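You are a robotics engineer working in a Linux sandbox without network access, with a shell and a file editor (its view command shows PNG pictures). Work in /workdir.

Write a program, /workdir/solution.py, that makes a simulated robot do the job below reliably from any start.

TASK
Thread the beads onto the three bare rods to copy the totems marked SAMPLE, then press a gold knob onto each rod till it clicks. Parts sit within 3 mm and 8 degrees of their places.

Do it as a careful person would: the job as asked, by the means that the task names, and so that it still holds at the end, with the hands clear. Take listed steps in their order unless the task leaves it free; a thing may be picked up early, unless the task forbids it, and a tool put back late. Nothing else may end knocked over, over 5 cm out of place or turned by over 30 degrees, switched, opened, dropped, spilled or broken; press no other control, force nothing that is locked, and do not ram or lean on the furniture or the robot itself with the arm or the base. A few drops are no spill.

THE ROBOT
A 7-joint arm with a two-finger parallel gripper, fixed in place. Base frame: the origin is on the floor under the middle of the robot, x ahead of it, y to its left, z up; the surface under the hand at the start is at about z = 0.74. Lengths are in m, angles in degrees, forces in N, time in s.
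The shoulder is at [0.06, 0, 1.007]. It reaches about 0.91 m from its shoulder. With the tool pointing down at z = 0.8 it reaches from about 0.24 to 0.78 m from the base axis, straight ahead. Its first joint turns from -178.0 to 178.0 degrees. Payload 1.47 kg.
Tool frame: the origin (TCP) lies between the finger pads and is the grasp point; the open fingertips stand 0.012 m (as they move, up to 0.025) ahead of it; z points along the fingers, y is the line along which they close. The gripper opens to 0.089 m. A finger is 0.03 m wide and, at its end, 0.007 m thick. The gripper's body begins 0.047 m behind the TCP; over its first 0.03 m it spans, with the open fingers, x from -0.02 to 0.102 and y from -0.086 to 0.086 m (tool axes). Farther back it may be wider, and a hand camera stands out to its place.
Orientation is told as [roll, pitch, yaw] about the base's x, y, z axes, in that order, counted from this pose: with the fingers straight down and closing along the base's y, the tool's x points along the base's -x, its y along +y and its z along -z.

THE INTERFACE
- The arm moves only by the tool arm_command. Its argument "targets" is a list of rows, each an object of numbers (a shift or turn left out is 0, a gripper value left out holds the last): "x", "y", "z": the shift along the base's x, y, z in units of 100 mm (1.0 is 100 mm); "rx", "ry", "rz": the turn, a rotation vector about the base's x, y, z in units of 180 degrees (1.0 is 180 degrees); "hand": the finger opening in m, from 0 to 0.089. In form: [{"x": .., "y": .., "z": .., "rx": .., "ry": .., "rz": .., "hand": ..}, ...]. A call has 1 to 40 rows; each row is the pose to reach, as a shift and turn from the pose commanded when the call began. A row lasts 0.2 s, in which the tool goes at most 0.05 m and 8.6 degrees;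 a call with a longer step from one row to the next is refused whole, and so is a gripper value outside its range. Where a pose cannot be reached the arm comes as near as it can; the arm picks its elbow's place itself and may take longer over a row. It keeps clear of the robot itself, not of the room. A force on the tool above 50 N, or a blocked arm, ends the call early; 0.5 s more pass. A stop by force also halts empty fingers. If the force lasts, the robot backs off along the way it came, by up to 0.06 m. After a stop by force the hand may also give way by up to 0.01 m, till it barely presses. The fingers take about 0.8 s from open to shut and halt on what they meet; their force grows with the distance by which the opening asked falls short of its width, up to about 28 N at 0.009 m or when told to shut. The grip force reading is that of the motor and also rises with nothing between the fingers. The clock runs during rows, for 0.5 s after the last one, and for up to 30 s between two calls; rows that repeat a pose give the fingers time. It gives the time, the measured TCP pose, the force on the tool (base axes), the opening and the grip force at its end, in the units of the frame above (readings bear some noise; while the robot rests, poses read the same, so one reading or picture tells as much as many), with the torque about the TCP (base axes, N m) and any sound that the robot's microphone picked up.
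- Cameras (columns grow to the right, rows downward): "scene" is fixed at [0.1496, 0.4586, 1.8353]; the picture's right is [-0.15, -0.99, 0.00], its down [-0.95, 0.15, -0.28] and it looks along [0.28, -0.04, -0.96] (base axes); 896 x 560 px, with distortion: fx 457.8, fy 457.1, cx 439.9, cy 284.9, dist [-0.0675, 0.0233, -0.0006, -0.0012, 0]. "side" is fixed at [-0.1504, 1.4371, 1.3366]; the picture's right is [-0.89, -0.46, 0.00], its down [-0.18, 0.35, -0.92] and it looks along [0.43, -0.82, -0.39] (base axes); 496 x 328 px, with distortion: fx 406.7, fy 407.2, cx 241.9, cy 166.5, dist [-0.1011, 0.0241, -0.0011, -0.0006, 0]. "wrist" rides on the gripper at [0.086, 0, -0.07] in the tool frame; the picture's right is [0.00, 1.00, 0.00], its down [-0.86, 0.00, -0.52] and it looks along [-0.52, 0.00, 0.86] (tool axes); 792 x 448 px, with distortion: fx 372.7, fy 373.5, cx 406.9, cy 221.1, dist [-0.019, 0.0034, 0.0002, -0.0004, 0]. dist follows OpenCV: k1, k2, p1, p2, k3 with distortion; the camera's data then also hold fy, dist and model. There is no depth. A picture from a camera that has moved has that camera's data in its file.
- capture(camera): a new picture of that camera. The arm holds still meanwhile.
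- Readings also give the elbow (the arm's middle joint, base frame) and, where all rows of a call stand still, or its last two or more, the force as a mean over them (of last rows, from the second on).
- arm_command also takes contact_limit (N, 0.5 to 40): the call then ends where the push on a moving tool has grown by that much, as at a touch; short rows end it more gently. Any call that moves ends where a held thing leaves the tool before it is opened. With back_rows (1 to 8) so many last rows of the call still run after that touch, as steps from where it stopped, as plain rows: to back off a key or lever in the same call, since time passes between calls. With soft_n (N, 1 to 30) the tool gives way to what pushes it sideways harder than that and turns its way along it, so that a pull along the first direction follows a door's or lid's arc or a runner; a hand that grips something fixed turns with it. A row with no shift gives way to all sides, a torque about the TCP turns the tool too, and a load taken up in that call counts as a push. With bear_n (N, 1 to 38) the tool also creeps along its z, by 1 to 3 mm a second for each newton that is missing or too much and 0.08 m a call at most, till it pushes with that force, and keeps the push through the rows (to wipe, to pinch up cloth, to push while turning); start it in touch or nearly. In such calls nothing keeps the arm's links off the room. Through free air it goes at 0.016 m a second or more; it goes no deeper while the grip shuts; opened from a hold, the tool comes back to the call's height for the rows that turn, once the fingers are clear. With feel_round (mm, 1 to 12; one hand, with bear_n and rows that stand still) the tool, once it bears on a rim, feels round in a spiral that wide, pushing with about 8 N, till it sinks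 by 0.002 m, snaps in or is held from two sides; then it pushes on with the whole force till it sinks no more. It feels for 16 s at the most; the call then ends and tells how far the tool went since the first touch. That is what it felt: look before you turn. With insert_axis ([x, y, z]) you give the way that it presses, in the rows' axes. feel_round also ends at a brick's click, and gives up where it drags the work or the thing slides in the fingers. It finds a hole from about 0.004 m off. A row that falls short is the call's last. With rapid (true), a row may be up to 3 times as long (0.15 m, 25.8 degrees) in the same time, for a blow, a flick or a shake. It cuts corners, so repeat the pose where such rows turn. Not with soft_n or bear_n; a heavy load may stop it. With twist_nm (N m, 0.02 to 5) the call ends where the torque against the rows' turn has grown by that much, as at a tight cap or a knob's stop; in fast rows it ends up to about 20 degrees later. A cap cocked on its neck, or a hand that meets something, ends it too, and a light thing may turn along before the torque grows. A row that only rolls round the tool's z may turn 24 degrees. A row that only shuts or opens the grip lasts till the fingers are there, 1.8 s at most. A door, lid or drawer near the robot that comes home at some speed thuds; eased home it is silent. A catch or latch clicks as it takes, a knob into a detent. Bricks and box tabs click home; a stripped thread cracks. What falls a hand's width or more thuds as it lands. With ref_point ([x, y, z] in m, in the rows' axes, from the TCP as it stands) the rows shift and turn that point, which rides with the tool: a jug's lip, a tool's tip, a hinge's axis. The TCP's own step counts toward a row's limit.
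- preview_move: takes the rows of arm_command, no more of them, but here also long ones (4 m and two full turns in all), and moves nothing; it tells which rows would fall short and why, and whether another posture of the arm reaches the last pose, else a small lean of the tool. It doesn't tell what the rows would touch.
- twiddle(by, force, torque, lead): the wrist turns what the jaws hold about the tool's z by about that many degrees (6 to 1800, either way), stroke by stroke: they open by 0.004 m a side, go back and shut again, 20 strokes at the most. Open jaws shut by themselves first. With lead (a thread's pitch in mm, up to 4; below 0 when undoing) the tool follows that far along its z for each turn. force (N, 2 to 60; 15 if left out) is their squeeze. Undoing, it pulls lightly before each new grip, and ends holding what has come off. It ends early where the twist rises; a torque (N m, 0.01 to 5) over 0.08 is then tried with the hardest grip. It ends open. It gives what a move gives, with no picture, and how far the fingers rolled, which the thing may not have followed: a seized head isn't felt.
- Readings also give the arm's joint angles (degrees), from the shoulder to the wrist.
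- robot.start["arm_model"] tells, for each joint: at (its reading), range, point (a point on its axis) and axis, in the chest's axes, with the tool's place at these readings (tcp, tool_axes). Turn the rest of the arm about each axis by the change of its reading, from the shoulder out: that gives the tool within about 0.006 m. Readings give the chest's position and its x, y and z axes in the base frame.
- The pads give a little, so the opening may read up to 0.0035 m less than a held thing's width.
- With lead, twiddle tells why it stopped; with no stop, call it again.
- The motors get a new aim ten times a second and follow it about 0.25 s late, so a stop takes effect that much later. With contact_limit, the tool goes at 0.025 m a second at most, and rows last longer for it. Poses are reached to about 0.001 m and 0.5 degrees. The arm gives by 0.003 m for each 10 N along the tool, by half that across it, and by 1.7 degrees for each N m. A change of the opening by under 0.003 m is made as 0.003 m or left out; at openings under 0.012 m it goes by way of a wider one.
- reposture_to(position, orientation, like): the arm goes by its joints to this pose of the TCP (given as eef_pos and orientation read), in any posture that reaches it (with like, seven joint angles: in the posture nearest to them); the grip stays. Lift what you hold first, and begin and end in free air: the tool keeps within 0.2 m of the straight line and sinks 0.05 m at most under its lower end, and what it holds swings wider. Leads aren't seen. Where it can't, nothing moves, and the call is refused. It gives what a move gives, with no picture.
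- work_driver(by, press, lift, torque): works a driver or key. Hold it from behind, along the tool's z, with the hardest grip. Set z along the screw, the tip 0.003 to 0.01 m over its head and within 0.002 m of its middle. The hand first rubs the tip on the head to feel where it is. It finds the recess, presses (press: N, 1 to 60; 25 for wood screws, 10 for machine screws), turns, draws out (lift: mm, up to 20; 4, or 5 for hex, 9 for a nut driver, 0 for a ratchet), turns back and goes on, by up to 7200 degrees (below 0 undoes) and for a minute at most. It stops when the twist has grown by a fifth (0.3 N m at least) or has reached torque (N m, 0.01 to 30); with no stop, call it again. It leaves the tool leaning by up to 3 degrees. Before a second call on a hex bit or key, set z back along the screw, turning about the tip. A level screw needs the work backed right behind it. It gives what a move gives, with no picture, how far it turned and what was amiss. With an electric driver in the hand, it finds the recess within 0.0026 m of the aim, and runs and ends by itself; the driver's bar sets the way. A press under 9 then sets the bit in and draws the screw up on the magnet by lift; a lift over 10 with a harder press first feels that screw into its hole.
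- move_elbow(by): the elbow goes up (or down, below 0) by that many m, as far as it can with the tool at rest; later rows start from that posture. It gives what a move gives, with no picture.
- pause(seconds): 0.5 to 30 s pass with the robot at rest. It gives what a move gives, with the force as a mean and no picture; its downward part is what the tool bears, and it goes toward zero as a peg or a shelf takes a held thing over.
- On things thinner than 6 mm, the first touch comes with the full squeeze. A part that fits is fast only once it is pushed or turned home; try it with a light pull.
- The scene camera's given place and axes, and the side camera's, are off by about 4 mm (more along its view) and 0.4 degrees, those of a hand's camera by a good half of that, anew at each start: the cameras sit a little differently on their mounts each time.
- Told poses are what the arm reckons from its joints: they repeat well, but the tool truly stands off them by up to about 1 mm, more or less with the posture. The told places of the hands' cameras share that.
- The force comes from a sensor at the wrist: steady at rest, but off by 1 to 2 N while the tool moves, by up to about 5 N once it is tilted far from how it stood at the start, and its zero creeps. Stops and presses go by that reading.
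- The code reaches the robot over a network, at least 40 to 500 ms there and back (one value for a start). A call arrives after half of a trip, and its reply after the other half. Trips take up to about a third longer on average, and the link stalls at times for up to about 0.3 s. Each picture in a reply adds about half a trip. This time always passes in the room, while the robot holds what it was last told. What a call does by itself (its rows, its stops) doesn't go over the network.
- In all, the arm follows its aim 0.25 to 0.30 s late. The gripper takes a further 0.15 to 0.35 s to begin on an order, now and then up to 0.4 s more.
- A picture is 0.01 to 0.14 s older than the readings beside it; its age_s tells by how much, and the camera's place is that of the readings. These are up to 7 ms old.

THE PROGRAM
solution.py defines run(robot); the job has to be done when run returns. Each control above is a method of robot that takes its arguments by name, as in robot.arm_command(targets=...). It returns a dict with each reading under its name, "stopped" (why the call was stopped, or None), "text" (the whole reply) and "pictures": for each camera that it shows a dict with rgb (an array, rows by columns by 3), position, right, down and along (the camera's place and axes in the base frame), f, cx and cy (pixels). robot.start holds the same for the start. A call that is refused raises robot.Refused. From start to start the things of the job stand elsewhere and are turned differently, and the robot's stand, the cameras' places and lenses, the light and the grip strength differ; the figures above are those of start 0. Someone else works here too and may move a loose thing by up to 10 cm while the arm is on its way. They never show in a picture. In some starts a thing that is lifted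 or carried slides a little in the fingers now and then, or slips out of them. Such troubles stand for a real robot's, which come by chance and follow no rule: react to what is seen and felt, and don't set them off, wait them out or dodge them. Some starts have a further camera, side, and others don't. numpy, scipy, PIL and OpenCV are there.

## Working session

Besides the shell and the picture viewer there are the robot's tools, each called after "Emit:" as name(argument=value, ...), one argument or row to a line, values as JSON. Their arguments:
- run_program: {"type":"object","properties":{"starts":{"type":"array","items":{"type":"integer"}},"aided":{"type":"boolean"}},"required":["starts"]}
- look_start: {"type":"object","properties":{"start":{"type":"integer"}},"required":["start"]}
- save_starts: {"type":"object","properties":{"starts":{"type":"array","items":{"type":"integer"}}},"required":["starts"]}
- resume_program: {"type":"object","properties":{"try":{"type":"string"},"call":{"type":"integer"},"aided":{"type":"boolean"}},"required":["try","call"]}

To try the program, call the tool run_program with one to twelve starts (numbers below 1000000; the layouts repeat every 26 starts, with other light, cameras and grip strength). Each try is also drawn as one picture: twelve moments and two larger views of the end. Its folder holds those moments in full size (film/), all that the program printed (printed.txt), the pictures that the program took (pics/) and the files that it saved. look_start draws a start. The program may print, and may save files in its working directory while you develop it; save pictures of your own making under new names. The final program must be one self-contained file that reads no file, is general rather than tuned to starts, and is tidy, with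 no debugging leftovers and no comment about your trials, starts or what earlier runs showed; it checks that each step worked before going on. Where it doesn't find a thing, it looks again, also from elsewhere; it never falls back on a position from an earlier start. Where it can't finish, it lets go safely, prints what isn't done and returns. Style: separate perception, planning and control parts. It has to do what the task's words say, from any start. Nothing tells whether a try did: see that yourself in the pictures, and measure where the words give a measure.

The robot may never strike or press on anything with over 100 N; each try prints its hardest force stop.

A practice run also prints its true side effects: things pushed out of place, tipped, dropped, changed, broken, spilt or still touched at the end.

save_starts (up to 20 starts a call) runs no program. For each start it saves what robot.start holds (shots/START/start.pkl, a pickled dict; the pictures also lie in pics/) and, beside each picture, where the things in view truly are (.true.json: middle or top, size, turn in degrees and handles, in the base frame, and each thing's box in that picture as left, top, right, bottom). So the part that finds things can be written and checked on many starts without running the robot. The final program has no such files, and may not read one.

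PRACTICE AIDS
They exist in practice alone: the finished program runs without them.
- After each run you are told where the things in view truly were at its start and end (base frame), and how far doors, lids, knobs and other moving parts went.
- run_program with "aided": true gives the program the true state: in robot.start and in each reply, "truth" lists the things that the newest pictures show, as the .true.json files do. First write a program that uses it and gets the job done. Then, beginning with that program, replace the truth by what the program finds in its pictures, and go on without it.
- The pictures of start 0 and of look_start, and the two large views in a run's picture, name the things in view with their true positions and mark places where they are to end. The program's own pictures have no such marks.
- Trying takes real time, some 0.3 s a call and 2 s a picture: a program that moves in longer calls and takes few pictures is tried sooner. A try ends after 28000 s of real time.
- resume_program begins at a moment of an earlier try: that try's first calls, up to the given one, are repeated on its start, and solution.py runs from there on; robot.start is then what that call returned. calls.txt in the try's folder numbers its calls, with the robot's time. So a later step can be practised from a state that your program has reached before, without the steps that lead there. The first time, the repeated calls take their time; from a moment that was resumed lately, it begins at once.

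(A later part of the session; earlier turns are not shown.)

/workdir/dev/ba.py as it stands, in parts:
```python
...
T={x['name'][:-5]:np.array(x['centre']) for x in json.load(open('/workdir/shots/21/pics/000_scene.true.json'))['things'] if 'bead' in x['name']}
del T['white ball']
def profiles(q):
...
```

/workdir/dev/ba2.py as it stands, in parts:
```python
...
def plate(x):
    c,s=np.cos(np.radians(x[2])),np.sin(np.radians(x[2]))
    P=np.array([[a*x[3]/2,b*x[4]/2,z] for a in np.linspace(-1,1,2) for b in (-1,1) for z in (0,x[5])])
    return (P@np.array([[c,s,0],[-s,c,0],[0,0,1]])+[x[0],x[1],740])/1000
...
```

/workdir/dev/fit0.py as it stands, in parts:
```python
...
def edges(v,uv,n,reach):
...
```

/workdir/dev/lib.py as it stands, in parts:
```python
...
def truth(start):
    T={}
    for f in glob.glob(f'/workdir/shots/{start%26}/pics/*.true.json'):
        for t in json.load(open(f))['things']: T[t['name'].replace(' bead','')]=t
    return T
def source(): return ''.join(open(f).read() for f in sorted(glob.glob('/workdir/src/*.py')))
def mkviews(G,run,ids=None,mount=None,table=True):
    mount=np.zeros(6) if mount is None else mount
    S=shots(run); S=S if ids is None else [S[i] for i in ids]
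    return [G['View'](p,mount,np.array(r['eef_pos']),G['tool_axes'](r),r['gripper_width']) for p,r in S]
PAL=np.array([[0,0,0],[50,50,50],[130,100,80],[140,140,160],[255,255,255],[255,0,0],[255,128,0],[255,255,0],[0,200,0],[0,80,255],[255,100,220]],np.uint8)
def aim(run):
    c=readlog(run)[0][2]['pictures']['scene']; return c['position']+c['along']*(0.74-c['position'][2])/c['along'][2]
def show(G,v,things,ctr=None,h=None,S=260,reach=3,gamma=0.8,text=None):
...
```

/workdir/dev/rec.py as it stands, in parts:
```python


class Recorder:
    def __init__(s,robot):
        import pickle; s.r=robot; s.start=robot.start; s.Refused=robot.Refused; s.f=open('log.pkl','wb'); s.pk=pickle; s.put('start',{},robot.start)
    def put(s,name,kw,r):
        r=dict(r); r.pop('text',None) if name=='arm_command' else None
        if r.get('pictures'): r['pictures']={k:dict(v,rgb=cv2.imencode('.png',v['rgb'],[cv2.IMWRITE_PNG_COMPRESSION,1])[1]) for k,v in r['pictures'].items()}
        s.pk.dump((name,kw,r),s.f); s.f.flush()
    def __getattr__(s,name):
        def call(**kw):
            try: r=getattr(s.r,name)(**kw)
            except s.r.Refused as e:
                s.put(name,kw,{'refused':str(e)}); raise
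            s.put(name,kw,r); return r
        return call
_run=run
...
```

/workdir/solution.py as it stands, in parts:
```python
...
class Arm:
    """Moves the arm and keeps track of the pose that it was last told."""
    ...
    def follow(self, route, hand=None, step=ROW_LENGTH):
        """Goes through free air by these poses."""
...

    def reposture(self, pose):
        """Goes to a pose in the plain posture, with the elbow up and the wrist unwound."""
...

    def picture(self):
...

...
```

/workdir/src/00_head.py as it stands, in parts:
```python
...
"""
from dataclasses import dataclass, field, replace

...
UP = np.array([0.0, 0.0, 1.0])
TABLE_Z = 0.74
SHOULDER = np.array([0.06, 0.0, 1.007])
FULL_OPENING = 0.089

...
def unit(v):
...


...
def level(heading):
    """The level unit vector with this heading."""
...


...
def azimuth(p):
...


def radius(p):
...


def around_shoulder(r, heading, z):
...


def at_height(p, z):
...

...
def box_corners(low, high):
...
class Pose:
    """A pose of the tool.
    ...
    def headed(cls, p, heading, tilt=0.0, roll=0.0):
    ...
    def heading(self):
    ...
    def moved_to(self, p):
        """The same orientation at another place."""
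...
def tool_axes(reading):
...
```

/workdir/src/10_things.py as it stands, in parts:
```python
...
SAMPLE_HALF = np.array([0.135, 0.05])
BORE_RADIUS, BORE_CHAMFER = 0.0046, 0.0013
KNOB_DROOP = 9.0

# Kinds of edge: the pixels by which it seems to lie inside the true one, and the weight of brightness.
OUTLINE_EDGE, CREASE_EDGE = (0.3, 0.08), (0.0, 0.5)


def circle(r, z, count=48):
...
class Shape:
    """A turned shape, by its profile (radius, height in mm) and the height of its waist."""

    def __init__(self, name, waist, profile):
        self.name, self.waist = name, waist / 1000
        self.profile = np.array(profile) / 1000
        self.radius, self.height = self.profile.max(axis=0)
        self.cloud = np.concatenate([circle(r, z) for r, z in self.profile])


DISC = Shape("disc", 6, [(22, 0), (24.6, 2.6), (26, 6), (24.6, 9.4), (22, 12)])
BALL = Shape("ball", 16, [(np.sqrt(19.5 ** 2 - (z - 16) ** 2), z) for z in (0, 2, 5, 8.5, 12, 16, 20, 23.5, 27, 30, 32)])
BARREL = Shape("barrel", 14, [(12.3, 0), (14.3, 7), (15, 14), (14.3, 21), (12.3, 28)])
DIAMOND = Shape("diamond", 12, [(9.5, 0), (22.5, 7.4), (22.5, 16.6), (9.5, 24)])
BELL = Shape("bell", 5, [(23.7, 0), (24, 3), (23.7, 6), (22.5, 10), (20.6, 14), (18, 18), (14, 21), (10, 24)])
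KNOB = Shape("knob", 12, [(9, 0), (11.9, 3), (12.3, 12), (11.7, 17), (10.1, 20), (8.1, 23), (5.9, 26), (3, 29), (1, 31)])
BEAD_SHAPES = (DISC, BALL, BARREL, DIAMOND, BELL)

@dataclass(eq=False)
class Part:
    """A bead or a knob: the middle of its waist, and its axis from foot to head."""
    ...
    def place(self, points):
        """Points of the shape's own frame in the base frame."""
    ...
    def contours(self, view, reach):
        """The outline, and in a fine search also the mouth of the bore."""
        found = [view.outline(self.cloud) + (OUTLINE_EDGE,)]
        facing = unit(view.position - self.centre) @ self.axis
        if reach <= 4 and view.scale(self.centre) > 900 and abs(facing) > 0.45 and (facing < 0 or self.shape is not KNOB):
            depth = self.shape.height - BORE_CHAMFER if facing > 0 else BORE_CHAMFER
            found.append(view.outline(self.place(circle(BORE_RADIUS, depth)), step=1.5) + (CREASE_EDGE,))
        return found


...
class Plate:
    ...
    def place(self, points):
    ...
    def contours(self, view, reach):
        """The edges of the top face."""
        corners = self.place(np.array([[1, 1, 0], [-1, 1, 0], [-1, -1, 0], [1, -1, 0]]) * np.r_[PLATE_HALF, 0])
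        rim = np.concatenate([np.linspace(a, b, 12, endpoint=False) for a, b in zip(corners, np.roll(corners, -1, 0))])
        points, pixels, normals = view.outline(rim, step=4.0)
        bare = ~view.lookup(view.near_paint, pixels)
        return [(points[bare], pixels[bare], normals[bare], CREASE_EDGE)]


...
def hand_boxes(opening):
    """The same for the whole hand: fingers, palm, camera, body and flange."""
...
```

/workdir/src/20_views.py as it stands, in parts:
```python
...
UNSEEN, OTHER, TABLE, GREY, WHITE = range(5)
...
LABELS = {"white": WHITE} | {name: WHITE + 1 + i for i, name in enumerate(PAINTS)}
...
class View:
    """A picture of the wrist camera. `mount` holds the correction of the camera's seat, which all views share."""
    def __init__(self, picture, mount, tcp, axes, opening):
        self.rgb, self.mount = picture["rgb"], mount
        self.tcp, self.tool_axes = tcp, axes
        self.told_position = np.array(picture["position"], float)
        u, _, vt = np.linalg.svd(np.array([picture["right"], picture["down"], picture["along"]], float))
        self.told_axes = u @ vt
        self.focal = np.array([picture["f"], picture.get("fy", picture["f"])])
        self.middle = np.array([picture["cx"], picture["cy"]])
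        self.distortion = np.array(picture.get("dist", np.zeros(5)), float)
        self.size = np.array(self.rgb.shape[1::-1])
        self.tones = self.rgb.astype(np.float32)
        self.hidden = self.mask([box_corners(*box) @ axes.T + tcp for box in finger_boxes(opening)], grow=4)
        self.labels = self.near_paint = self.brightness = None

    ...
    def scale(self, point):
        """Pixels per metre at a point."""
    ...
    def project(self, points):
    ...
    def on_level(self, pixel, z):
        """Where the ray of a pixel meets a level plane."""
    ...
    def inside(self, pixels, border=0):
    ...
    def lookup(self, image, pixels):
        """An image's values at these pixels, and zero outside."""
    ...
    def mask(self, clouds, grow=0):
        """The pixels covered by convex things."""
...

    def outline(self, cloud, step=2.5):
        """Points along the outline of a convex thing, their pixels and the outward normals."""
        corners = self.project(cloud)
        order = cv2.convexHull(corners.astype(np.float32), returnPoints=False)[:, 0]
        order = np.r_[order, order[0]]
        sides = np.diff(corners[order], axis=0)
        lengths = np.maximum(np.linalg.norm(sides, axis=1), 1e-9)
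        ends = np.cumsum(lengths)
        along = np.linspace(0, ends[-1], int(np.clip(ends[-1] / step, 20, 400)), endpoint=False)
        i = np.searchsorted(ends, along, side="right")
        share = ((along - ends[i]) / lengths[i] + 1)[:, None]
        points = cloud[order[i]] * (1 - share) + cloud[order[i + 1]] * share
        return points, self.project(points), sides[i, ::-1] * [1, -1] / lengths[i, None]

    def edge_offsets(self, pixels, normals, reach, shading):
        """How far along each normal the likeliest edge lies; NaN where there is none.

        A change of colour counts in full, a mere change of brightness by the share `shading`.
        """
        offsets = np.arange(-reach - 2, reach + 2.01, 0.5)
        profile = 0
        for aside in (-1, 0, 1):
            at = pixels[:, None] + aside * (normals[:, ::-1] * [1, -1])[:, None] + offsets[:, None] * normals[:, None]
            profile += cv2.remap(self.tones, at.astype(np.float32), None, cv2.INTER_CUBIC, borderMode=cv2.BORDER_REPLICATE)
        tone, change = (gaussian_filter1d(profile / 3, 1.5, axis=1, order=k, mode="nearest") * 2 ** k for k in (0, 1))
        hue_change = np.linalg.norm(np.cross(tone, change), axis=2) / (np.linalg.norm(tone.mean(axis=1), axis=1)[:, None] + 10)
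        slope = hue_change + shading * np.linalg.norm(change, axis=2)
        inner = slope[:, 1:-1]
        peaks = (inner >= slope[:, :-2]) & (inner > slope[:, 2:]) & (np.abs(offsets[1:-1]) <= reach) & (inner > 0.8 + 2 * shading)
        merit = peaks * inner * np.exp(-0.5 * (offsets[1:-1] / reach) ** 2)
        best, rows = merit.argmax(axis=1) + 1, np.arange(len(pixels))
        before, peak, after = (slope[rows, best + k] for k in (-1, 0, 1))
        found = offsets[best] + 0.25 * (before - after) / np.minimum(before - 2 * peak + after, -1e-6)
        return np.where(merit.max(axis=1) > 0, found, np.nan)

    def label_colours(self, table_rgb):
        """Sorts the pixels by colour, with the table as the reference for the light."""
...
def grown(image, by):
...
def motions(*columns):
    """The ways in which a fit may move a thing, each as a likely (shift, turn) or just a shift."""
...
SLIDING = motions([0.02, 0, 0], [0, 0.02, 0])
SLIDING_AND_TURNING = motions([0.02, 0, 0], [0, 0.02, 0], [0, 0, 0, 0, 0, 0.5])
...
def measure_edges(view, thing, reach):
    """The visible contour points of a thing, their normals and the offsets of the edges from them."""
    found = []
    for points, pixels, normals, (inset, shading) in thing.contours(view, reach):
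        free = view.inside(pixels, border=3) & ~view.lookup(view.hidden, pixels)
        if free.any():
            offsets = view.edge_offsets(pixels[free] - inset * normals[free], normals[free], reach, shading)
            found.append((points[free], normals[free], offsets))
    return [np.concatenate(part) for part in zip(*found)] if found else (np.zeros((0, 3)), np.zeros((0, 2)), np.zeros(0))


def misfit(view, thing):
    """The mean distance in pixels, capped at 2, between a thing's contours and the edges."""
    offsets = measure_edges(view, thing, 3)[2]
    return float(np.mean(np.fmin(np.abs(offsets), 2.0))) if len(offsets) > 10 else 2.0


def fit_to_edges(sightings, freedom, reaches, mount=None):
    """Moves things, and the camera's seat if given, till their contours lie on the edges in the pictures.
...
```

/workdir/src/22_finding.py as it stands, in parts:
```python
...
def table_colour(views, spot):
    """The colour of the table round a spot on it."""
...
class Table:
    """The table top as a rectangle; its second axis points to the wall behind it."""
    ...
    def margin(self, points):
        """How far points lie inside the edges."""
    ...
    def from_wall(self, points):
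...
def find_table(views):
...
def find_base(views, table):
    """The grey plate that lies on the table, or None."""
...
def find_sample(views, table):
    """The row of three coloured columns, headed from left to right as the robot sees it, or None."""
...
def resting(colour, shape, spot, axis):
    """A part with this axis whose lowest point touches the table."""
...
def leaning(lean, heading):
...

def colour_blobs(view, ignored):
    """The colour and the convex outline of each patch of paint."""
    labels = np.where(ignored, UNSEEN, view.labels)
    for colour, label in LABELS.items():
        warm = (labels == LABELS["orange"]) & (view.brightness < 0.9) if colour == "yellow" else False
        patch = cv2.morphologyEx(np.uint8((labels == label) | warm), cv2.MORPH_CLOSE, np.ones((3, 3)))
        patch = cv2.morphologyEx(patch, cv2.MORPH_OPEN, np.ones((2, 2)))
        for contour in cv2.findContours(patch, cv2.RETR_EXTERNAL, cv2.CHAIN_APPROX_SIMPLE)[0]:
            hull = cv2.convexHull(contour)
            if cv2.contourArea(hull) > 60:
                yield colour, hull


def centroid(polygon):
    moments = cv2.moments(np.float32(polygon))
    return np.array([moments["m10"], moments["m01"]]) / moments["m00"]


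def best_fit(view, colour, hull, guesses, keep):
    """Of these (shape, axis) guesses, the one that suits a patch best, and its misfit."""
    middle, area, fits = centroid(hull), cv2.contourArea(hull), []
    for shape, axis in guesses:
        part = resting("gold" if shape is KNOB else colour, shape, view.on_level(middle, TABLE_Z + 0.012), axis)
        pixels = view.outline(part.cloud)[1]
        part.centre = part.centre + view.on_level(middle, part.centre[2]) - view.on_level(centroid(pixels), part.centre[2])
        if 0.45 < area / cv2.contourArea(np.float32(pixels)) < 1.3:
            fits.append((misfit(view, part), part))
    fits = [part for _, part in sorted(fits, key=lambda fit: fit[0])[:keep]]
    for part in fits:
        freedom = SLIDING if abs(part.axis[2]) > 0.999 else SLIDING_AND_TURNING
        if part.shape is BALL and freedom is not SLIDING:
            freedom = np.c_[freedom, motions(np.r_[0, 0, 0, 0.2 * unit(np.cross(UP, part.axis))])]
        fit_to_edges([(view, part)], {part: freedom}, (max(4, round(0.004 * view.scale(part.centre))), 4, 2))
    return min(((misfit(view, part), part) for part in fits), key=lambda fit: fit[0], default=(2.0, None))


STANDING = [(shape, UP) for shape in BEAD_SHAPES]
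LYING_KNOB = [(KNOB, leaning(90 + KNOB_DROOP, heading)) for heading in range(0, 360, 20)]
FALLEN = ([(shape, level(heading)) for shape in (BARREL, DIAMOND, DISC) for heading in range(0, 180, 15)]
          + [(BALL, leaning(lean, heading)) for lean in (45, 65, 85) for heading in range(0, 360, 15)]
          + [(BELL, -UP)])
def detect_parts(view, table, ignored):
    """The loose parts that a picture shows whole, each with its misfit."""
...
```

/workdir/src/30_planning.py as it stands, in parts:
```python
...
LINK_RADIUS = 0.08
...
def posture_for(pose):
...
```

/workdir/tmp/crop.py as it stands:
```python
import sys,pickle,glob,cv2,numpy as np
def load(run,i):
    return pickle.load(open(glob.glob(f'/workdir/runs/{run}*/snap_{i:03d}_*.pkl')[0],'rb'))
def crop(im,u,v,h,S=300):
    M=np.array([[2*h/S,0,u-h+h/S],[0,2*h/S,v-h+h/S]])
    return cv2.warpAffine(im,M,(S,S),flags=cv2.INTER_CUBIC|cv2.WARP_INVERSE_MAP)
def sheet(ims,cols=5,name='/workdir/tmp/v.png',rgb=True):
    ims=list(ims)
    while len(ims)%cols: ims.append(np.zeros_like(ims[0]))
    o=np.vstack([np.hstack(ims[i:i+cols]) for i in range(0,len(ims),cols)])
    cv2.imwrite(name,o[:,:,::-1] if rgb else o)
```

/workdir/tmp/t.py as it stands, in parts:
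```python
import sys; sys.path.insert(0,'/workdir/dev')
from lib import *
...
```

View /workdir/tmp/v.png

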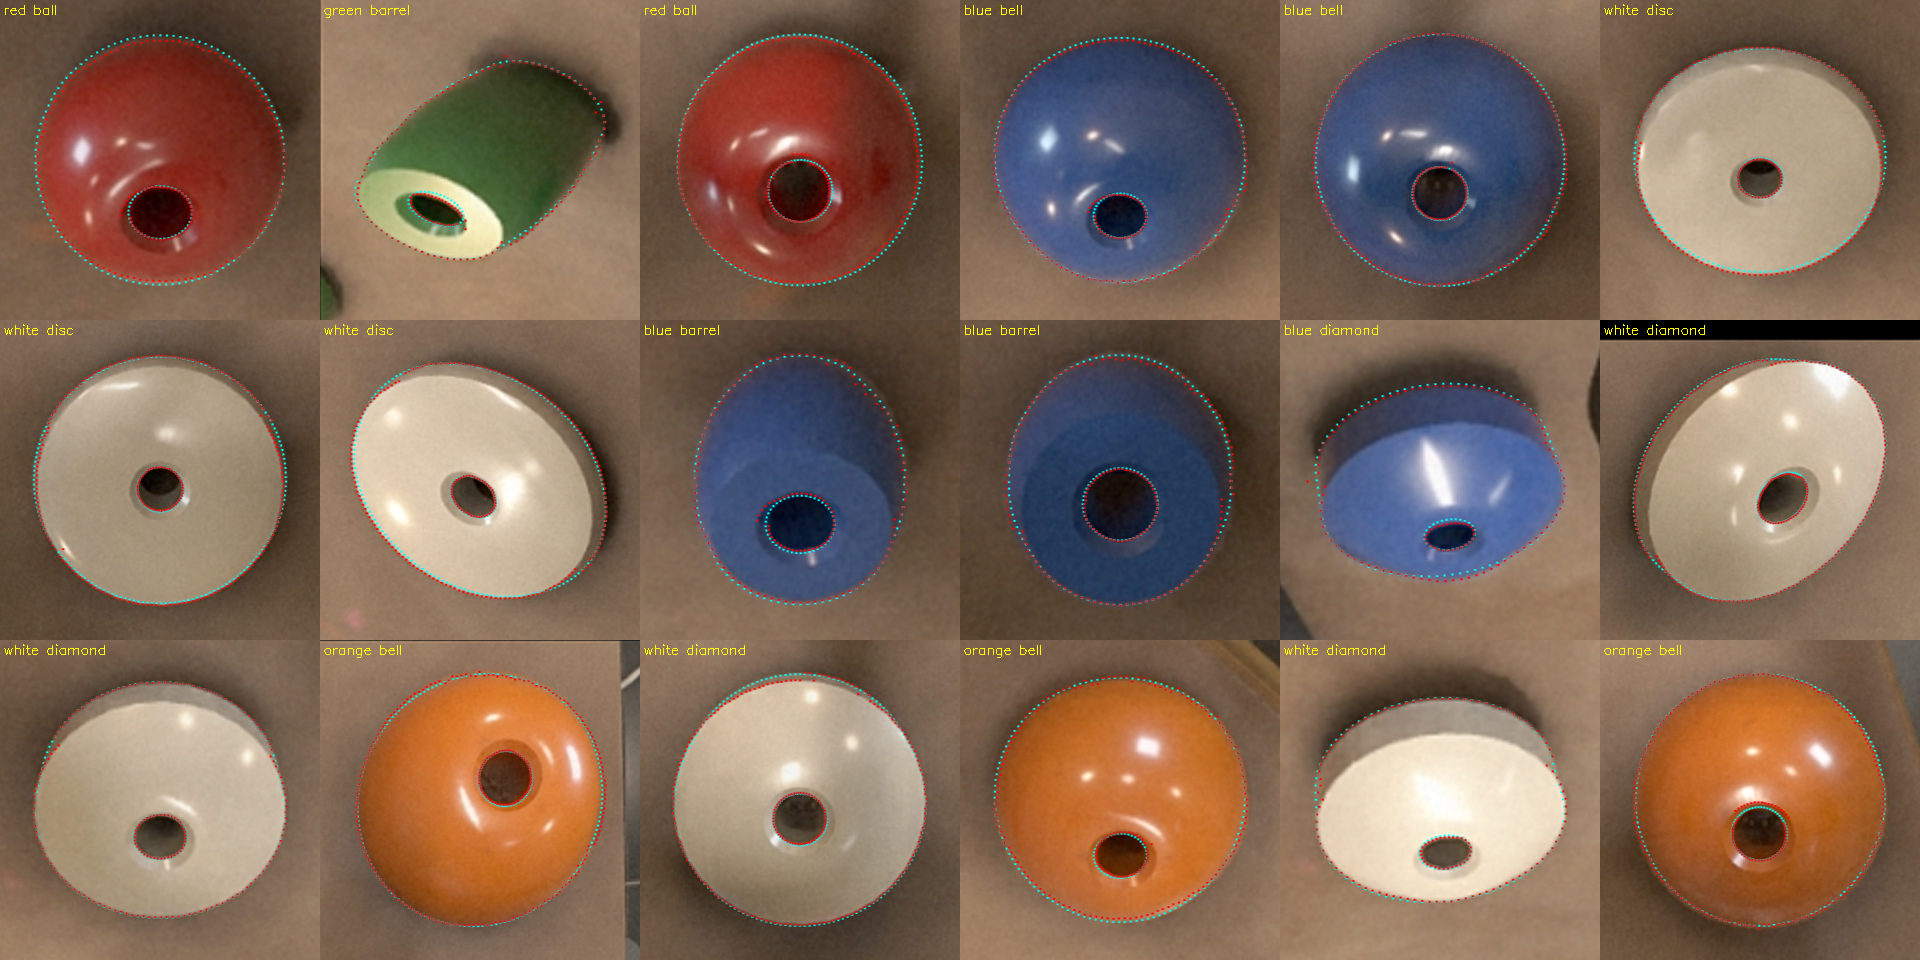

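```bash
cd /workdir; python3 - <<'E'
p='src/20_views.py'; s=open(p).read()
s=s.replace('''        self.tones = self.rgb.astype(np.float32)
''','''        self.tones = cv2.cvtColor(self.rgb.astype(np.float32), cv2.COLOR_RGB2YCrCb) * np.float32([0.5, 1, 1])
''')
s=s.replace('''    def edge_offsets(self, pixels, normals, reach, shading):
        """How far along each normal the likeliest edge lies; NaN where there is none.

        A change of colour counts in full, a mere change of brightness by the share `shading`.
        """''','''    def edge_offsets(self, pixels, normals, reach):
        """How far along each normal the likeliest edge lies; NaN where there is none."""''')
a=s.index("        tone, change ="); b=s.index("        inner = slope")
s=s[:a]+'''        slope = np.linalg.norm(gaussian_filter1d(profile, 1.5, axis=1, order=1, mode="nearest"), axis=2) * 2 / 3
'''+s[b:]
s=s.replace("(inner > 0.8 + 2 * shading)","(inner > 1.2)").replace("(inset, shading) in","inset in").replace("reach, shading)","reach)")
open(p,'w').write(s)
p='src/10_things.py'; s=open(p).read()
s=s.replace("""
# Kinds of edge: the pixels by which it seems to lie inside the true one, and the weight of brightness.
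OUTLINE_EDGE, CREASE_EDGE = (0.3, 0.08), (0.0, 0.5)
""","""GLOSS_INSET = 0.5  # pixels by which the outline of a glossy, round thing seems to lie inside the true one
""").replace("normals[bare], CREASE_EDGE)]","normals[bare], 0.0)]")
s=s.replace('''    """A turned shape, by its profile (radius, height in mm) and the height of its waist."""

    def __init__(self, name, waist, profile):
        self.name, self.waist = name, waist / 1000
''','''    """A turned shape: its profile (radius, height), the height of its waist and half its band's width, in mm."""

    def __init__(self, name, waist, profile, band=0.0):
        self.name, self.waist, self.band = name, waist / 1000, band / 1000
''')
s=s.replace("[(22, 0), (24.6, 2.6), (26, 6), (24.6, 9.4), (22, 12)])","[(12, 0), (24.8, 1.8), (26, 6), (24.8, 10.2), (12, 12)], band=4.2)")
s=s.replace("(22.5, 16.6), (9.5, 24)])","(22.5, 16.6), (9.5, 24)], band=4.6)")
a=s.index('        """The outline, and in a fine search'); b=s.index('@dataclass(eq=False)\nclass Plate')
s=s[:a]+'''        """The outline, the crease where the band meets the near face, and in a fine search the bore's mouth."""
        shape, cloud = self.shape, self.cloud
        facing = unit(view.position - self.centre) @ self.axis
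        points, pixels, normals = view.outline(cloud)
        if shape.band and abs(facing) > 0.3:
            face = view.outline(cloud[np.sign(facing) * (shape.cloud[:, 2] - shape.waist) > 0.99 * shape.band])
            apart = np.linalg.norm(pixels[:, None] - face[1], axis=2).min(axis=1) > reach + 1.5
            found = [(*face, 0.0), (points[apart], pixels[apart], normals[apart], GLOSS_INSET)]
        else:
            found = [(points, pixels, normals, GLOSS_INSET)]
        if reach <= 4 and view.scale(self.centre) > 600 and abs(facing) > 0.45 and shape is not KNOB:
            depth = shape.height - BORE_CHAMFER if facing > 0 else BORE_CHAMFER
            found.append((*view.outline(self.place(circle(BORE_RADIUS, depth)), step=1.5), 0.0))
        return found


'''+s[b:]
open(p,'w').write(s)
E
cat > tmp/shape.py <<'E'
import sys; sys.path.insert(0,'/workdir/dev')
from lib import *
exec(source()); G=globals()
from crop import load
SH={s.name:s for s in BEAD_SHAPES}; T=truth(21); mount=np.zeros(6)
V=[]
for i in range(1,30):
    d=load('006',i); r=d['read']; V.append(View(d['pic'],mount,np.array(r['eef_pos']),tool_axes(r),r['gripper_width']))
P=[resting(n.split()[0],SH[n.split()[1]],np.array(t['centre']),UP) for n,t in T.items() if 'base' not in n and n!='white ball']
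S=[(v,p) for v in V for p in P if v.depth(p.centre)>0.05 and np.linalg.norm(p.centre-v.position)<0.4 and v.inside(v.project(p.cloud),5).all() and not v.lookup(v.hidden,v.project(p.cloud)).any()]
t=time.time(); fit_to_edges(S,{p:SLIDING for p in P},(12,6,4,2,2),mount); print(len(S),time.time()-t,mount[:3]*1000,np.degrees(mount[3:]))
from collections import defaultdict
st=defaultdict(list)
for v,p in S:
    for j,(pts,px,N,ins) in enumerate(p.contours(v,2)):
        if len(px)==0: continue
        O=v.edge_offsets(px,N,2); k=~np.isnan(O); sc=v.scale(p.centre)/1000
        z=(pts-p.foot)@p.axis*1000; ray=unit(pts-v.position); rad=unit((pts-p.centre)*[1,1,0])
        dr=((v.project(pts+rad*.001)-px)*N).sum(1); dz=((v.project(pts+UP*.001)-px)*N).sum(1)
        st[p.shape.name,j]+=list(np.c_[z,O+ins,dr,dz][k])
for key in sorted(st):
    A=np.array(st[key]); zs=np.round(A[:,0]/1.5)*1.5; out=[]
    for z in np.unique(zs):
        B=A[zs==z]
        if len(B)>40:
            w=np.ones(len(B))
            for _ in range(5): x=np.linalg.solve((B[:,2:].T*w)@B[:,2:]+np.eye(2)*5,(B[:,2:].T*w)@B[:,1]); w=1/(1+((B[:,1]-B[:,2:]@x)/.4)**2)
            out.append(f"z{B[:,0].mean():.1f} n{len(B)} o{np.median(B[:,1]):.2f} dr{x[0]:.2f} dz{x[1]:.2f}")
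    print(key,' | '.join(out))
print({p.name:np.round([misfit(v,q) for v,q in S if q is p],2).tolist()[:8] for p in P})
E
python3 tmp/shape.py
```

```text
50 0.9998762607574463 [0.1439 2.2202 2.767 ] [ 0.0022 -0.2258 -0.2849]
('ball', 0) z8.6 n44 o-0.15 dr-0.05 dz0.05 | z12.0 n65 o0.14 dr0.07 dz-0.01 | z16.0 n52 o0.01 dr0.01 dz-0.02 | z20.0 n48 o0.06 dr0.04 dz0.04 | z23.5 n76 o0.20 dr0.07 dz0.07 | z27.0 n49 o-0.06 dr-0.02 dz0.00
('ball', 1) z30.7 n163 o-0.24 dr-0.11 dz0.38
('barrel', 0) z0.0 n103 o-0.13 dr-0.01 dz0.07 | z7.1 n74 o-0.24 dr-0.12 dz0.05 | z13.9 n66 o-0.03 dr-0.00 dz0.01 | z21.0 n60 o0.47 dr0.30 dz0.01 | z28.0 n185 o0.24 dr-0.08 dz0.34
('barrel', 1) z26.7 n288 o-0.20 dr-0.11 dz0.03
('bell', 0) z0.0 n374 o-0.05 dr0.12 dz0.64 | z3.0 n194 o0.03 dr0.02 dz0.11 | z6.0 n164 o0.95 dr0.39 dz0.17 | z10.0 n163 o0.10 dr0.11 dz-0.03 | z14.0 n152 o0.11 dr0.08 dz0.01 | z18.0 n107 o0.08 dr0.06 dz0.05
('bell', 1) z22.7 n416 o-0.24 dr-0.10 dz0.14
('diamond', 0) z16.6 n1264 o0.08 dr0.07 dz-0.22
('diamond', 1) z7.4 n376 o-0.11 dr0.14 dz0.54
('diamond', 2) z22.7 n438 o-0.17 dr-0.11 dz0.31
('disc', 0) z10.2 n1290 o-0.30 dr-0.14 dz0.03
('disc', 1) z1.8 n291 o-0.12 dr-0.03 dz0.04 | z6.0 n192 o0.48 dr0.17 dz-0.12
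('disc', 2) z10.7 n404 o-0.22 dr-0.09 dz-0.05
{'green bell': [0.35, 0.4, 0.44, 0.27, 0.35, 0.63, 0.23], 'pink disc': [0.42, 0.47, 0.43, 0.42], 'yellow barrel': [0.34, 0.44], 'blue diamond': [0.3, 0.49, 0.26, 0.74, 0.38, 0.97, 0.57], 'blue bell': [0.44, 0.43], 'yellow disc': [0.2, 0.34], 'red ball': [0.58, 0.35, 0.38, 0.48], 'white disc': [0.32, 0.37, 0.51], 'green barrel': [0.63, 0.31, 0.92, 0.55, 0.4, 0.72], 'pink diamond': [0.33, 0.23], 'blue disc': [0.35, 0.39], 'orange bell': [0.67, 0.61, 0.95], 'blue barrel': [0.65, 0.48], 'white diamond': [0.4, 0.29, 0.48, 0.45]}
```

```bash
cd /workdir; python3 - <<'E'
p='src/10_things.py'; s=open(p).read()
s=s.replace("0.0046, 0.0013","0.0045, 0.0012").replace("[(12, 0), (24.8, 1.8), (26, 6), (24.8, 10.2), (12, 12)], band=4.2","[(12, 0), (24.7, 1.8), (26, 4.8), (26, 7.2), (24.7, 10.2), (12, 12)], band=4.2")
s=s.replace("[(9.5, 0), (22.5, 7.4), (22.5, 16.6), (9.5, 24)], band=4.6","[(9.5, 0), (22.5, 7.7), (22.5, 16.3), (9.5, 24)], band=4.3")
s=s.replace("[(12.3, 0), (14.3, 7), (15, 14), (14.3, 21), (12.3, 28)]","[(12.3, 0), (14.4, 7), (15, 14), (14.4, 21), (12.3, 28)]")
s=s.replace("[(23.7, 0), (24, 3), (23.7, 6), (22.5, 10), (20.6, 14), (18, 18), (14, 21), (10, 24)]","[(23.3, 0), (24, 3), (24, 6.5), (22.6, 10), (20.7, 14), (18, 18), (14, 21), (10, 24)]")
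open(p,'w').write(s)
E
cat > tmp/det.py <<'E'
import sys; sys.path.insert(0,'/workdir/dev')
from lib import *
exec(source()); G=globals(); ims=[]
for s in (26,30,33):
    run=f'011_start{s}'; V=mkviews(G,run); tc=table_colour(V,aim(run))
    for v in V: v.label_colours(tc)
    tb=find_table(V); sm=find_sample(V,tb); T=truth(s); out=[]; t=time.time()
    for v in V:
        ig=v.mask([sm.place(box_corners((-.135,-.05,-.11),(.135,.05,0))),sm.place(box_corners((-.115,-.03,0),(.115,.03,.18)))])
        for p,e in detect_parts(v,tb,ig):
            n=min(T,key=lambda n:np.linalg.norm(np.array(T[n]['centre'])[:2]-p.centre[:2])); d=np.linalg.norm(np.array(T[n]['centre'])[:2]-p.centre[:2])
            ok=p.axis[2]>.99 and (d<0.01 and n==p.name or d>0.02 and p.name in('yellow ball','pink ball','red disc','green disc'))
            out.append(f"{e:.2f}" if ok else f"[{p.name} {e:.2f} {p.axis[2]:.1f}{' WRONG '+n if d<0.02 else ''}]" if p.shape is not KNOB or d<0.02 else f"k{e:.2f}")
            if not ok: ims.append(show(G,v,[p],S=160,text=f'{p.name} {e:.2f}'))
    print(s,round(time.time()-t,2),' '.join(out))
sheet(ims[:48],12)
E
python3 tmp/det.py
```

```text
26 6.79 0.16 0.09 0.16 0.17 0.28 0.12 k0.63 0.14 0.30 0.20 0.14 0.22 0.14 0.19 0.21 k0.95 k0.71 0.10 0.32 0.70 0.20 0.12 0.12 0.14 0.19 0.21 0.12 0.20 0.26 k0.85 0.32 0.18 0.13 0.16 0.09 0.10 0.24 0.15 0.13 0.15 0.16 k0.64 0.12 k0.55 0.30 0.20 0.28 k0.96 0.10 k0.64 0.20 0.18 0.14 0.18 k0.58 k0.48 0.14
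30 6.74 0.41 0.49 0.33 k0.54 k0.63 k0.82 0.24 0.39 0.21 0.30 0.25 [white barrel 0.79 1.0 WRONG yellow barrel] 0.18 0.30 0.33 0.20 0.36 k0.19 0.18 k0.43 k0.76 0.28 0.35 0.22 0.24 0.26 0.19 0.24 0.19 0.32 0.08 0.19 0.14 0.50 0.35 0.26 0.57 0.15 0.30 0.37 0.16 0.24 0.16 0.22 0.15 0.29 0.12 0.18 0.13 k0.42 k0.74 0.24 k0.49 k0.81
33 6.65 0.08 0.07 0.37 0.23 [gold knob 0.94 -0.2 WRONG yellow barrel] 0.10 0.31 0.17 0.16 0.15 0.19 0.09 0.10 0.24 0.30 0.15 k0.78 0.33 k0.51 0.18 0.31 0.14 0.23 0.19 0.18 0.18 0.12 [white ball 0.54 0.7 WRONG white ball] 0.10 0.15 k0.63 k0.58 0.09 0.29 0.41 0.26 0.23 0.25 0.11 0.26 0.15 k0.81 0.10 0.26 0.17 0.14 k0.68 0.20 0.12 0.10 0.09 0.18 0.18 0.21 0.09 0.09
```

View /workdir/tmp/v.png

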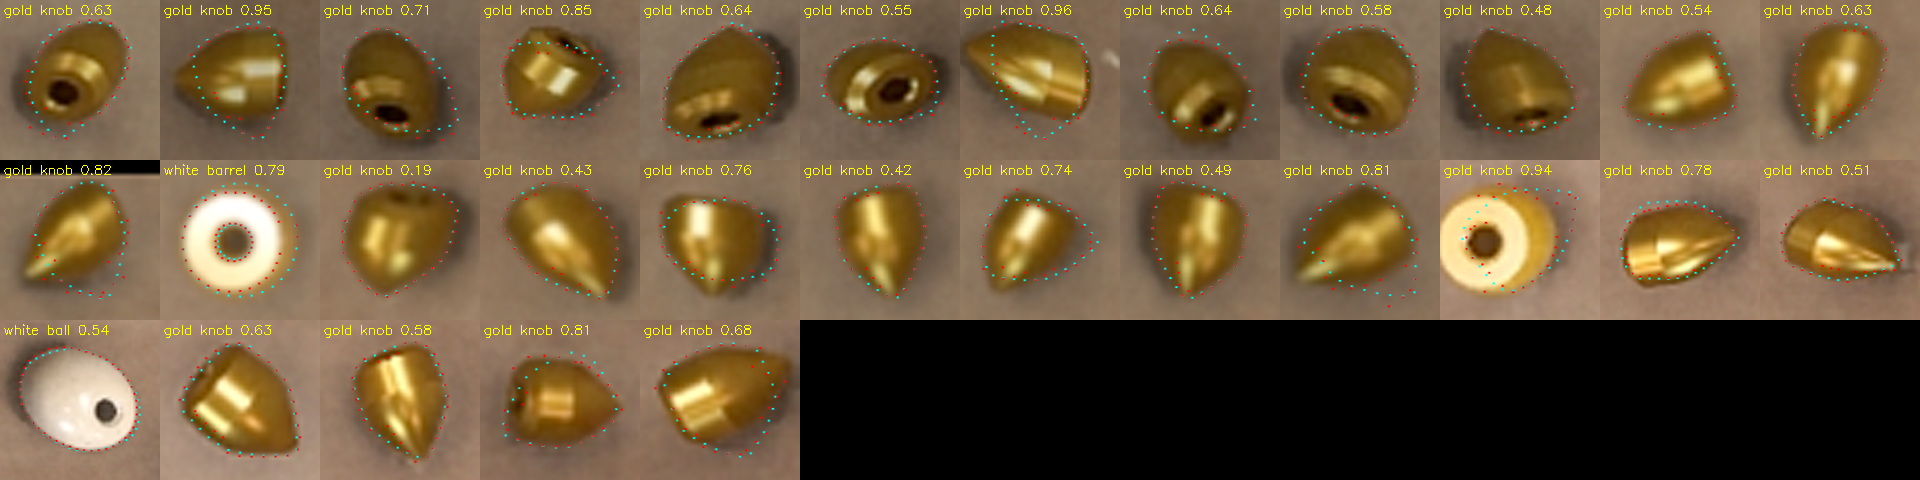

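```bash
cd /workdir; python3 - <<'E'
p='src/22_finding.py'; s=open(p).read()
a=s.index("def colour_blobs")
s=s[:a]+'''def colour_blobs(view, ignored):
    """The colour and the convex outline of each patch of paint; gold counts as yellow."""
    labels = np.where(ignored, UNSEEN, view.labels)
    for colour, label in LABELS.items():
        patch = labels == label
        if colour == "yellow":
            patch |= (labels == LABELS["orange"]) & (view.brightness < 0.9)
        patch = cv2.morphologyEx(np.uint8(patch), cv2.MORPH_CLOSE, np.ones((3, 3)))
        for contour in cv2.findContours(patch, cv2.RETR_EXTERNAL, cv2.CHAIN_APPROX_SIMPLE)[0]:
            hull = cv2.convexHull(contour)
            if cv2.contourArea(hull) > 60:
                yield colour, hull


def centroid(polygon):
    moments = cv2.moments(np.float32(polygon))
    return np.array([moments["m10"], moments["m01"]]) / moments["m00"]


def best_fit(view, colour, hull, guesses, keep):
    """Of these (shape, axis) guesses, the part that suits a patch best, after its misfit."""
    middle, area, fits = centroid(hull), cv2.contourArea(hull), []
    for shape, axis in guesses:
        part = resting(colour, shape, view.on_level(middle, TABLE_Z + 0.012), axis)
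        pixels = view.outline(part.cloud)[1]
        part.centre = part.centre + view.on_level(middle, part.centre[2]) - view.on_level(centroid(pixels), part.centre[2])
        if 0.45 < area / cv2.contourArea(np.float32(pixels)) < 1.3:
            fits.append((misfit(view, part), part))
    fits = [part for _, part in sorted(fits, key=lambda fit: fit[0])[:keep]]
    for part in fits:
        freedom = SLIDING if abs(part.axis[2]) > 0.999 else SLIDING_AND_TURNING
        if part.shape is BALL and freedom is not SLIDING:
            freedom = np.c_[freedom, motions(np.r_[0, 0, 0, 0.2 * unit(np.cross(UP, part.axis))])]
        fit_to_edges([(view, part)], {part: freedom}, (max(4, round(0.004 * view.scale(part.centre))), 4, 2))
    return min(((misfit(view, part), part) for part in fits), key=lambda fit: fit[0], default=(2.0, None))


STANDING = [(shape, UP) for shape in BEAD_SHAPES]
LYING_KNOB = [(KNOB, leaning(90 + KNOB_DROOP, heading)) for heading in range(0, 360, 15)]
FALLEN = ([(shape, level(heading)) for shape in (BARREL, DIAMOND, DISC) for heading in range(0, 180, 15)]
          + [(BALL, leaning(lean, heading)) for lean in (45, 65, 85) for heading in range(0, 360, 15)]
          + [(BELL, -UP)])


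def detect_parts(view, table, ignored):
    """The loose parts that a picture shows whole, each with its misfit."""
    found = []
    for colour, hull in colour_blobs(view, ignored):
        patch = cv2.fillConvexPoly(np.zeros(view.labels.shape, np.uint8), hull, 1) > 0
        rim = view.labels[grown(patch, 4) & ~patch]
        cut = not view.inside(hull[:, 0], border=2).all() or np.mean(rim == UNSEEN) > 0.1
        glare = colour == "white" and np.mean(rim > WHITE) > 0.2
        if cut or glare or table.margin(view.on_level(centroid(hull), TABLE_Z + 0.012)) < 0:
            continue
        fits = [best_fit(view, colour, hull, STANDING, 5)]
        if colour == "yellow":  # a knob's highlights outshine its outline, so it is fitted to the plain patch
            fits.append(best_fit(view.showing(patch), "gold", hull, LYING_KNOB + [(KNOB, UP)], 3))
        if min(fit[0] for fit in fits) > 0.6:
            error, part = best_fit(view, colour, hull, FALLEN, 5)
            fits.append((error + 0.2, part))
        error, part = min(fits, key=lambda fit: fit[0])
        if error < 0.85:
            found.append((part, error))
    return found
'''
open(p,'w').write(s)
p='src/20_views.py'; s=open(p).read()
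s=s.replace('''    def outline(self, cloud''','''    def showing(self, patch):
        """The same view with nothing in it but a patch of pixels."""
        plain = copy.copy(self)
        plain.tones = cv2.GaussianBlur(np.float32(patch) * 30, (0, 0), 1.0)[..., None].repeat(3, axis=2)
        return plain

    def outline(self, cloud''')
s=s.replace('''    offsets = measure_edges(view, thing, 3)[2]
''','''    offsets = measure_edges(view, thing, 3)[2] / max(1.0, view.scale(thing.centre) / 1500)
''').replace('"""The mean distance in pixels, capped at 2, between a thing\'s contours and the edges."""','"""The mean distance between a thing\'s contours and the edges: 0 to 2, in pixels, less strict close up."""')
open(p,'w').write(s)
p='src/00_head.py'; s=open(p).read()
s=s.replace("from dataclasses","import copy\nfrom dataclasses")
open(p,'w').write(s)
E
cat >> src/30_planning.py <<'E'


def column(centre, r, low, high):
    """Points on an upright cylinder."""
    heights = np.linspace(low, high, int((high - low) / 0.01) + 2)
    return np.concatenate([circle(r, z, max(6, int(r * 600))) for z in heights]) + at_height(centre, 0)


def slab(plate, half, low, high):
    """Points on the sides and the top of a block that lies along a plate."""
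    xs, ys = (np.linspace(-h, h, int(h / 0.006) + 1) for h in half)
    top = np.array([[x, y, 0.0] for x in xs for y in ys])
    rim = top[(np.abs(top[:, :2]) > half - 1e-6).any(axis=1)]
    layers = [top + UP * high] + [rim + UP * z for z in np.arange(low, high, 0.015)]
    return plate.place(np.concatenate(layers) - UP * plate.centre[2])


@dataclass(eq=False)
class Room:
    """What the arm must keep clear of: points on the things, the table and the wall."""
    points: np.ndarray
    table: Table

    def clearance(self, pose, opening):
        """The least gap, up to 0.05 m, that the hand and the forearm leave."""
        axes, boxes, posture = pose.axes, hand_boxes(opening), posture_for(pose)
        corners = np.array([box_corners(*box) for box in boxes]) @ axes.T + pose.p
        gaps = [0.05, corners[-4:, :, 2].min() - TABLE_Z, self.table.from_wall(corners).min(),
                posture.wrist[2] - LINK_RADIUS - TABLE_Z]
        near = np.all((self.points > corners.min(axis=(0, 1)) - 0.05) & (self.points < corners.max(axis=(0, 1)) + 0.05), axis=1)
        local = ((self.points[near] - pose.p) @ axes)[:, None]
        out = np.maximum(boxes[:, 0] - local, local - boxes[:, 1])
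        gaps.append(np.min(np.linalg.norm(np.maximum(out, 0), axis=2) + np.minimum(out.max(axis=2), 0), initial=1.0))
        link = posture.elbow - posture.wrist
        share = np.clip((self.points - posture.wrist) @ link / (link @ link), 0, 1)[:, None]
        gaps.append(np.min(np.linalg.norm(self.points - posture.wrist - share * link, axis=1), initial=1.0) - LINK_RADIUS)
        return min(gaps)


def camera_pose(position, looking, tilt, twist=0.0):
    """The tool pose that puts the camera at a place, with the fingers toward `looking` and below its view."""
    pose = Pose.headed(position, looking + 180 + twist, tilt)
    return pose.moved_to(position - pose.axes @ CAMERA_SEAT)


def survey_poses(heading, side, shift=0.0):
    """A near and a far sweep that together show the table round this heading."""
    near = [(0.40, 1.10, 25, side * a) for a in (45, 0, -45)]
    far = [(0.56, 1.14, 50, side * a) for a in (-51, -17, 17, 51)]
    return [Pose(around_shoulder(r, np.clip(heading + a + shift, -112, 112), z), 0, tilt) for r, z, tilt, a in near + far]


def calibration_poses(spot, side):
    """Views of one spot from all round."""
    spot = around_shoulder(np.clip(radius(spot), 0.40, 0.52), azimuth(spot), 1.0)
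    return [Pose(spot + UP * lift, side * turn, tilt)
            for turn, tilt, lift in ((-135, 0, 0.0), (-45, 10, 0.04), (45, 0, -0.02), (135, -15, 0.03))]


def sample_poses(sample, room):
    """Level views of the sample's front, the squarest first."""
    poses = []
    for aslant in (0, 15, -15, 30, -30, 42, -42):
        looking = sample.heading + 90 + aslant
        for twist in (0, 15, -15):
            pose = camera_pose(at_height(sample.centre, 1.02) - 0.29 * level(looking), looking, -52, twist)
            if abs(pose.turn) < 150 and posture_for(pose).feasible and room.clearance(pose, 0.0) > 0.025:
                poses.append(pose)
                break
    return poses
E
sed -i 's/^FULL_OPENING = 0.089$/FULL_OPENING = 0.089\nCAMERA_SEAT = np.array([0.086, 0.0, -0.07])  # in the tool frame/' src/00_head.py
sed -i 's/sheet(ims\[:48\],12)/sheet(ims[:36],12)/' tmp/det.py; python3 tmp/det.py | cut -c1-2000 | tr ' ' '\n' | grep -v '^0\.[0-5]' | tr '\n' ' '
cat > dev/exp_survey.py <<'E'

def run(robot):
    arm=Arm(robot); c=robot.start['pictures']['scene']; spot=c['position']+c['along']*(TABLE_Z-c['position'][2])/c['along'][2]; a0=azimuth(spot)
    arm.follow([arm.pose.moved_to(at_height(arm.pose.p,1.12))],hand=0)
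    poses=survey_poses(a0,1 if azimuth(arm.pose.p)>a0 else -1); mount=np.zeros(6)
    arm.reposture(poses[0]); V=[]
    def look(q,hand=0): arm.follow([q],hand); return View(arm.picture(),mount,arm.position,arm.axes,arm.opening)
    V=[look(q) for q in poses]; tc=table_colour(V,spot)
    for v in V: v.label_colours(tc)
    tb=find_table(V); b=find_base(V,tb); sm=find_sample(V,tb)
    tb=Table(sm.centre,np.eye(2),np.array([5,5.]))
    room=Room(np.concatenate([slab(sm,SAMPLE_HALF,TABLE_Z,1.035),slab(b,PLATE_HALF,TABLE_Z,0.92)]),tb)
    sp=sample_poses(sm,room); side=np.sign(sp[0].turn); sp=[q for q in sp if q.turn*side>0]
    for q in calibration_poses(b.centre,side):
        if room.clearance(q,0)>0.02: look(q)
        else: print('skip')
    for q in (sp[0],sp[-1]):
        arm.follow([arm.pose.moved_to(at_height(arm.pose.p,1.1)),q.moved_to(at_height(q.p,1.1))]); look(q)
    print(arm.reading['clock'])
E
cat src/*.py dev/exp_survey.py dev/rec.py > solution.py
```

```text
26 5.45 k0.25 k0.73 k0.26 0.69 k0.60 k0.32 k0.42 k0.68 k0.31 k0.29 k0.49 30 3.56 k0.31 k0.52 k0.41 [white barrel 0.78 1.0 WRONG yellow barrel] k0.41 k0.49 k0.36 k0.29 k0.33 k0.52 k0.25 33 6.56 k0.47 k0.53 k0.26 k0.42 k0.35 k0.65 
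```

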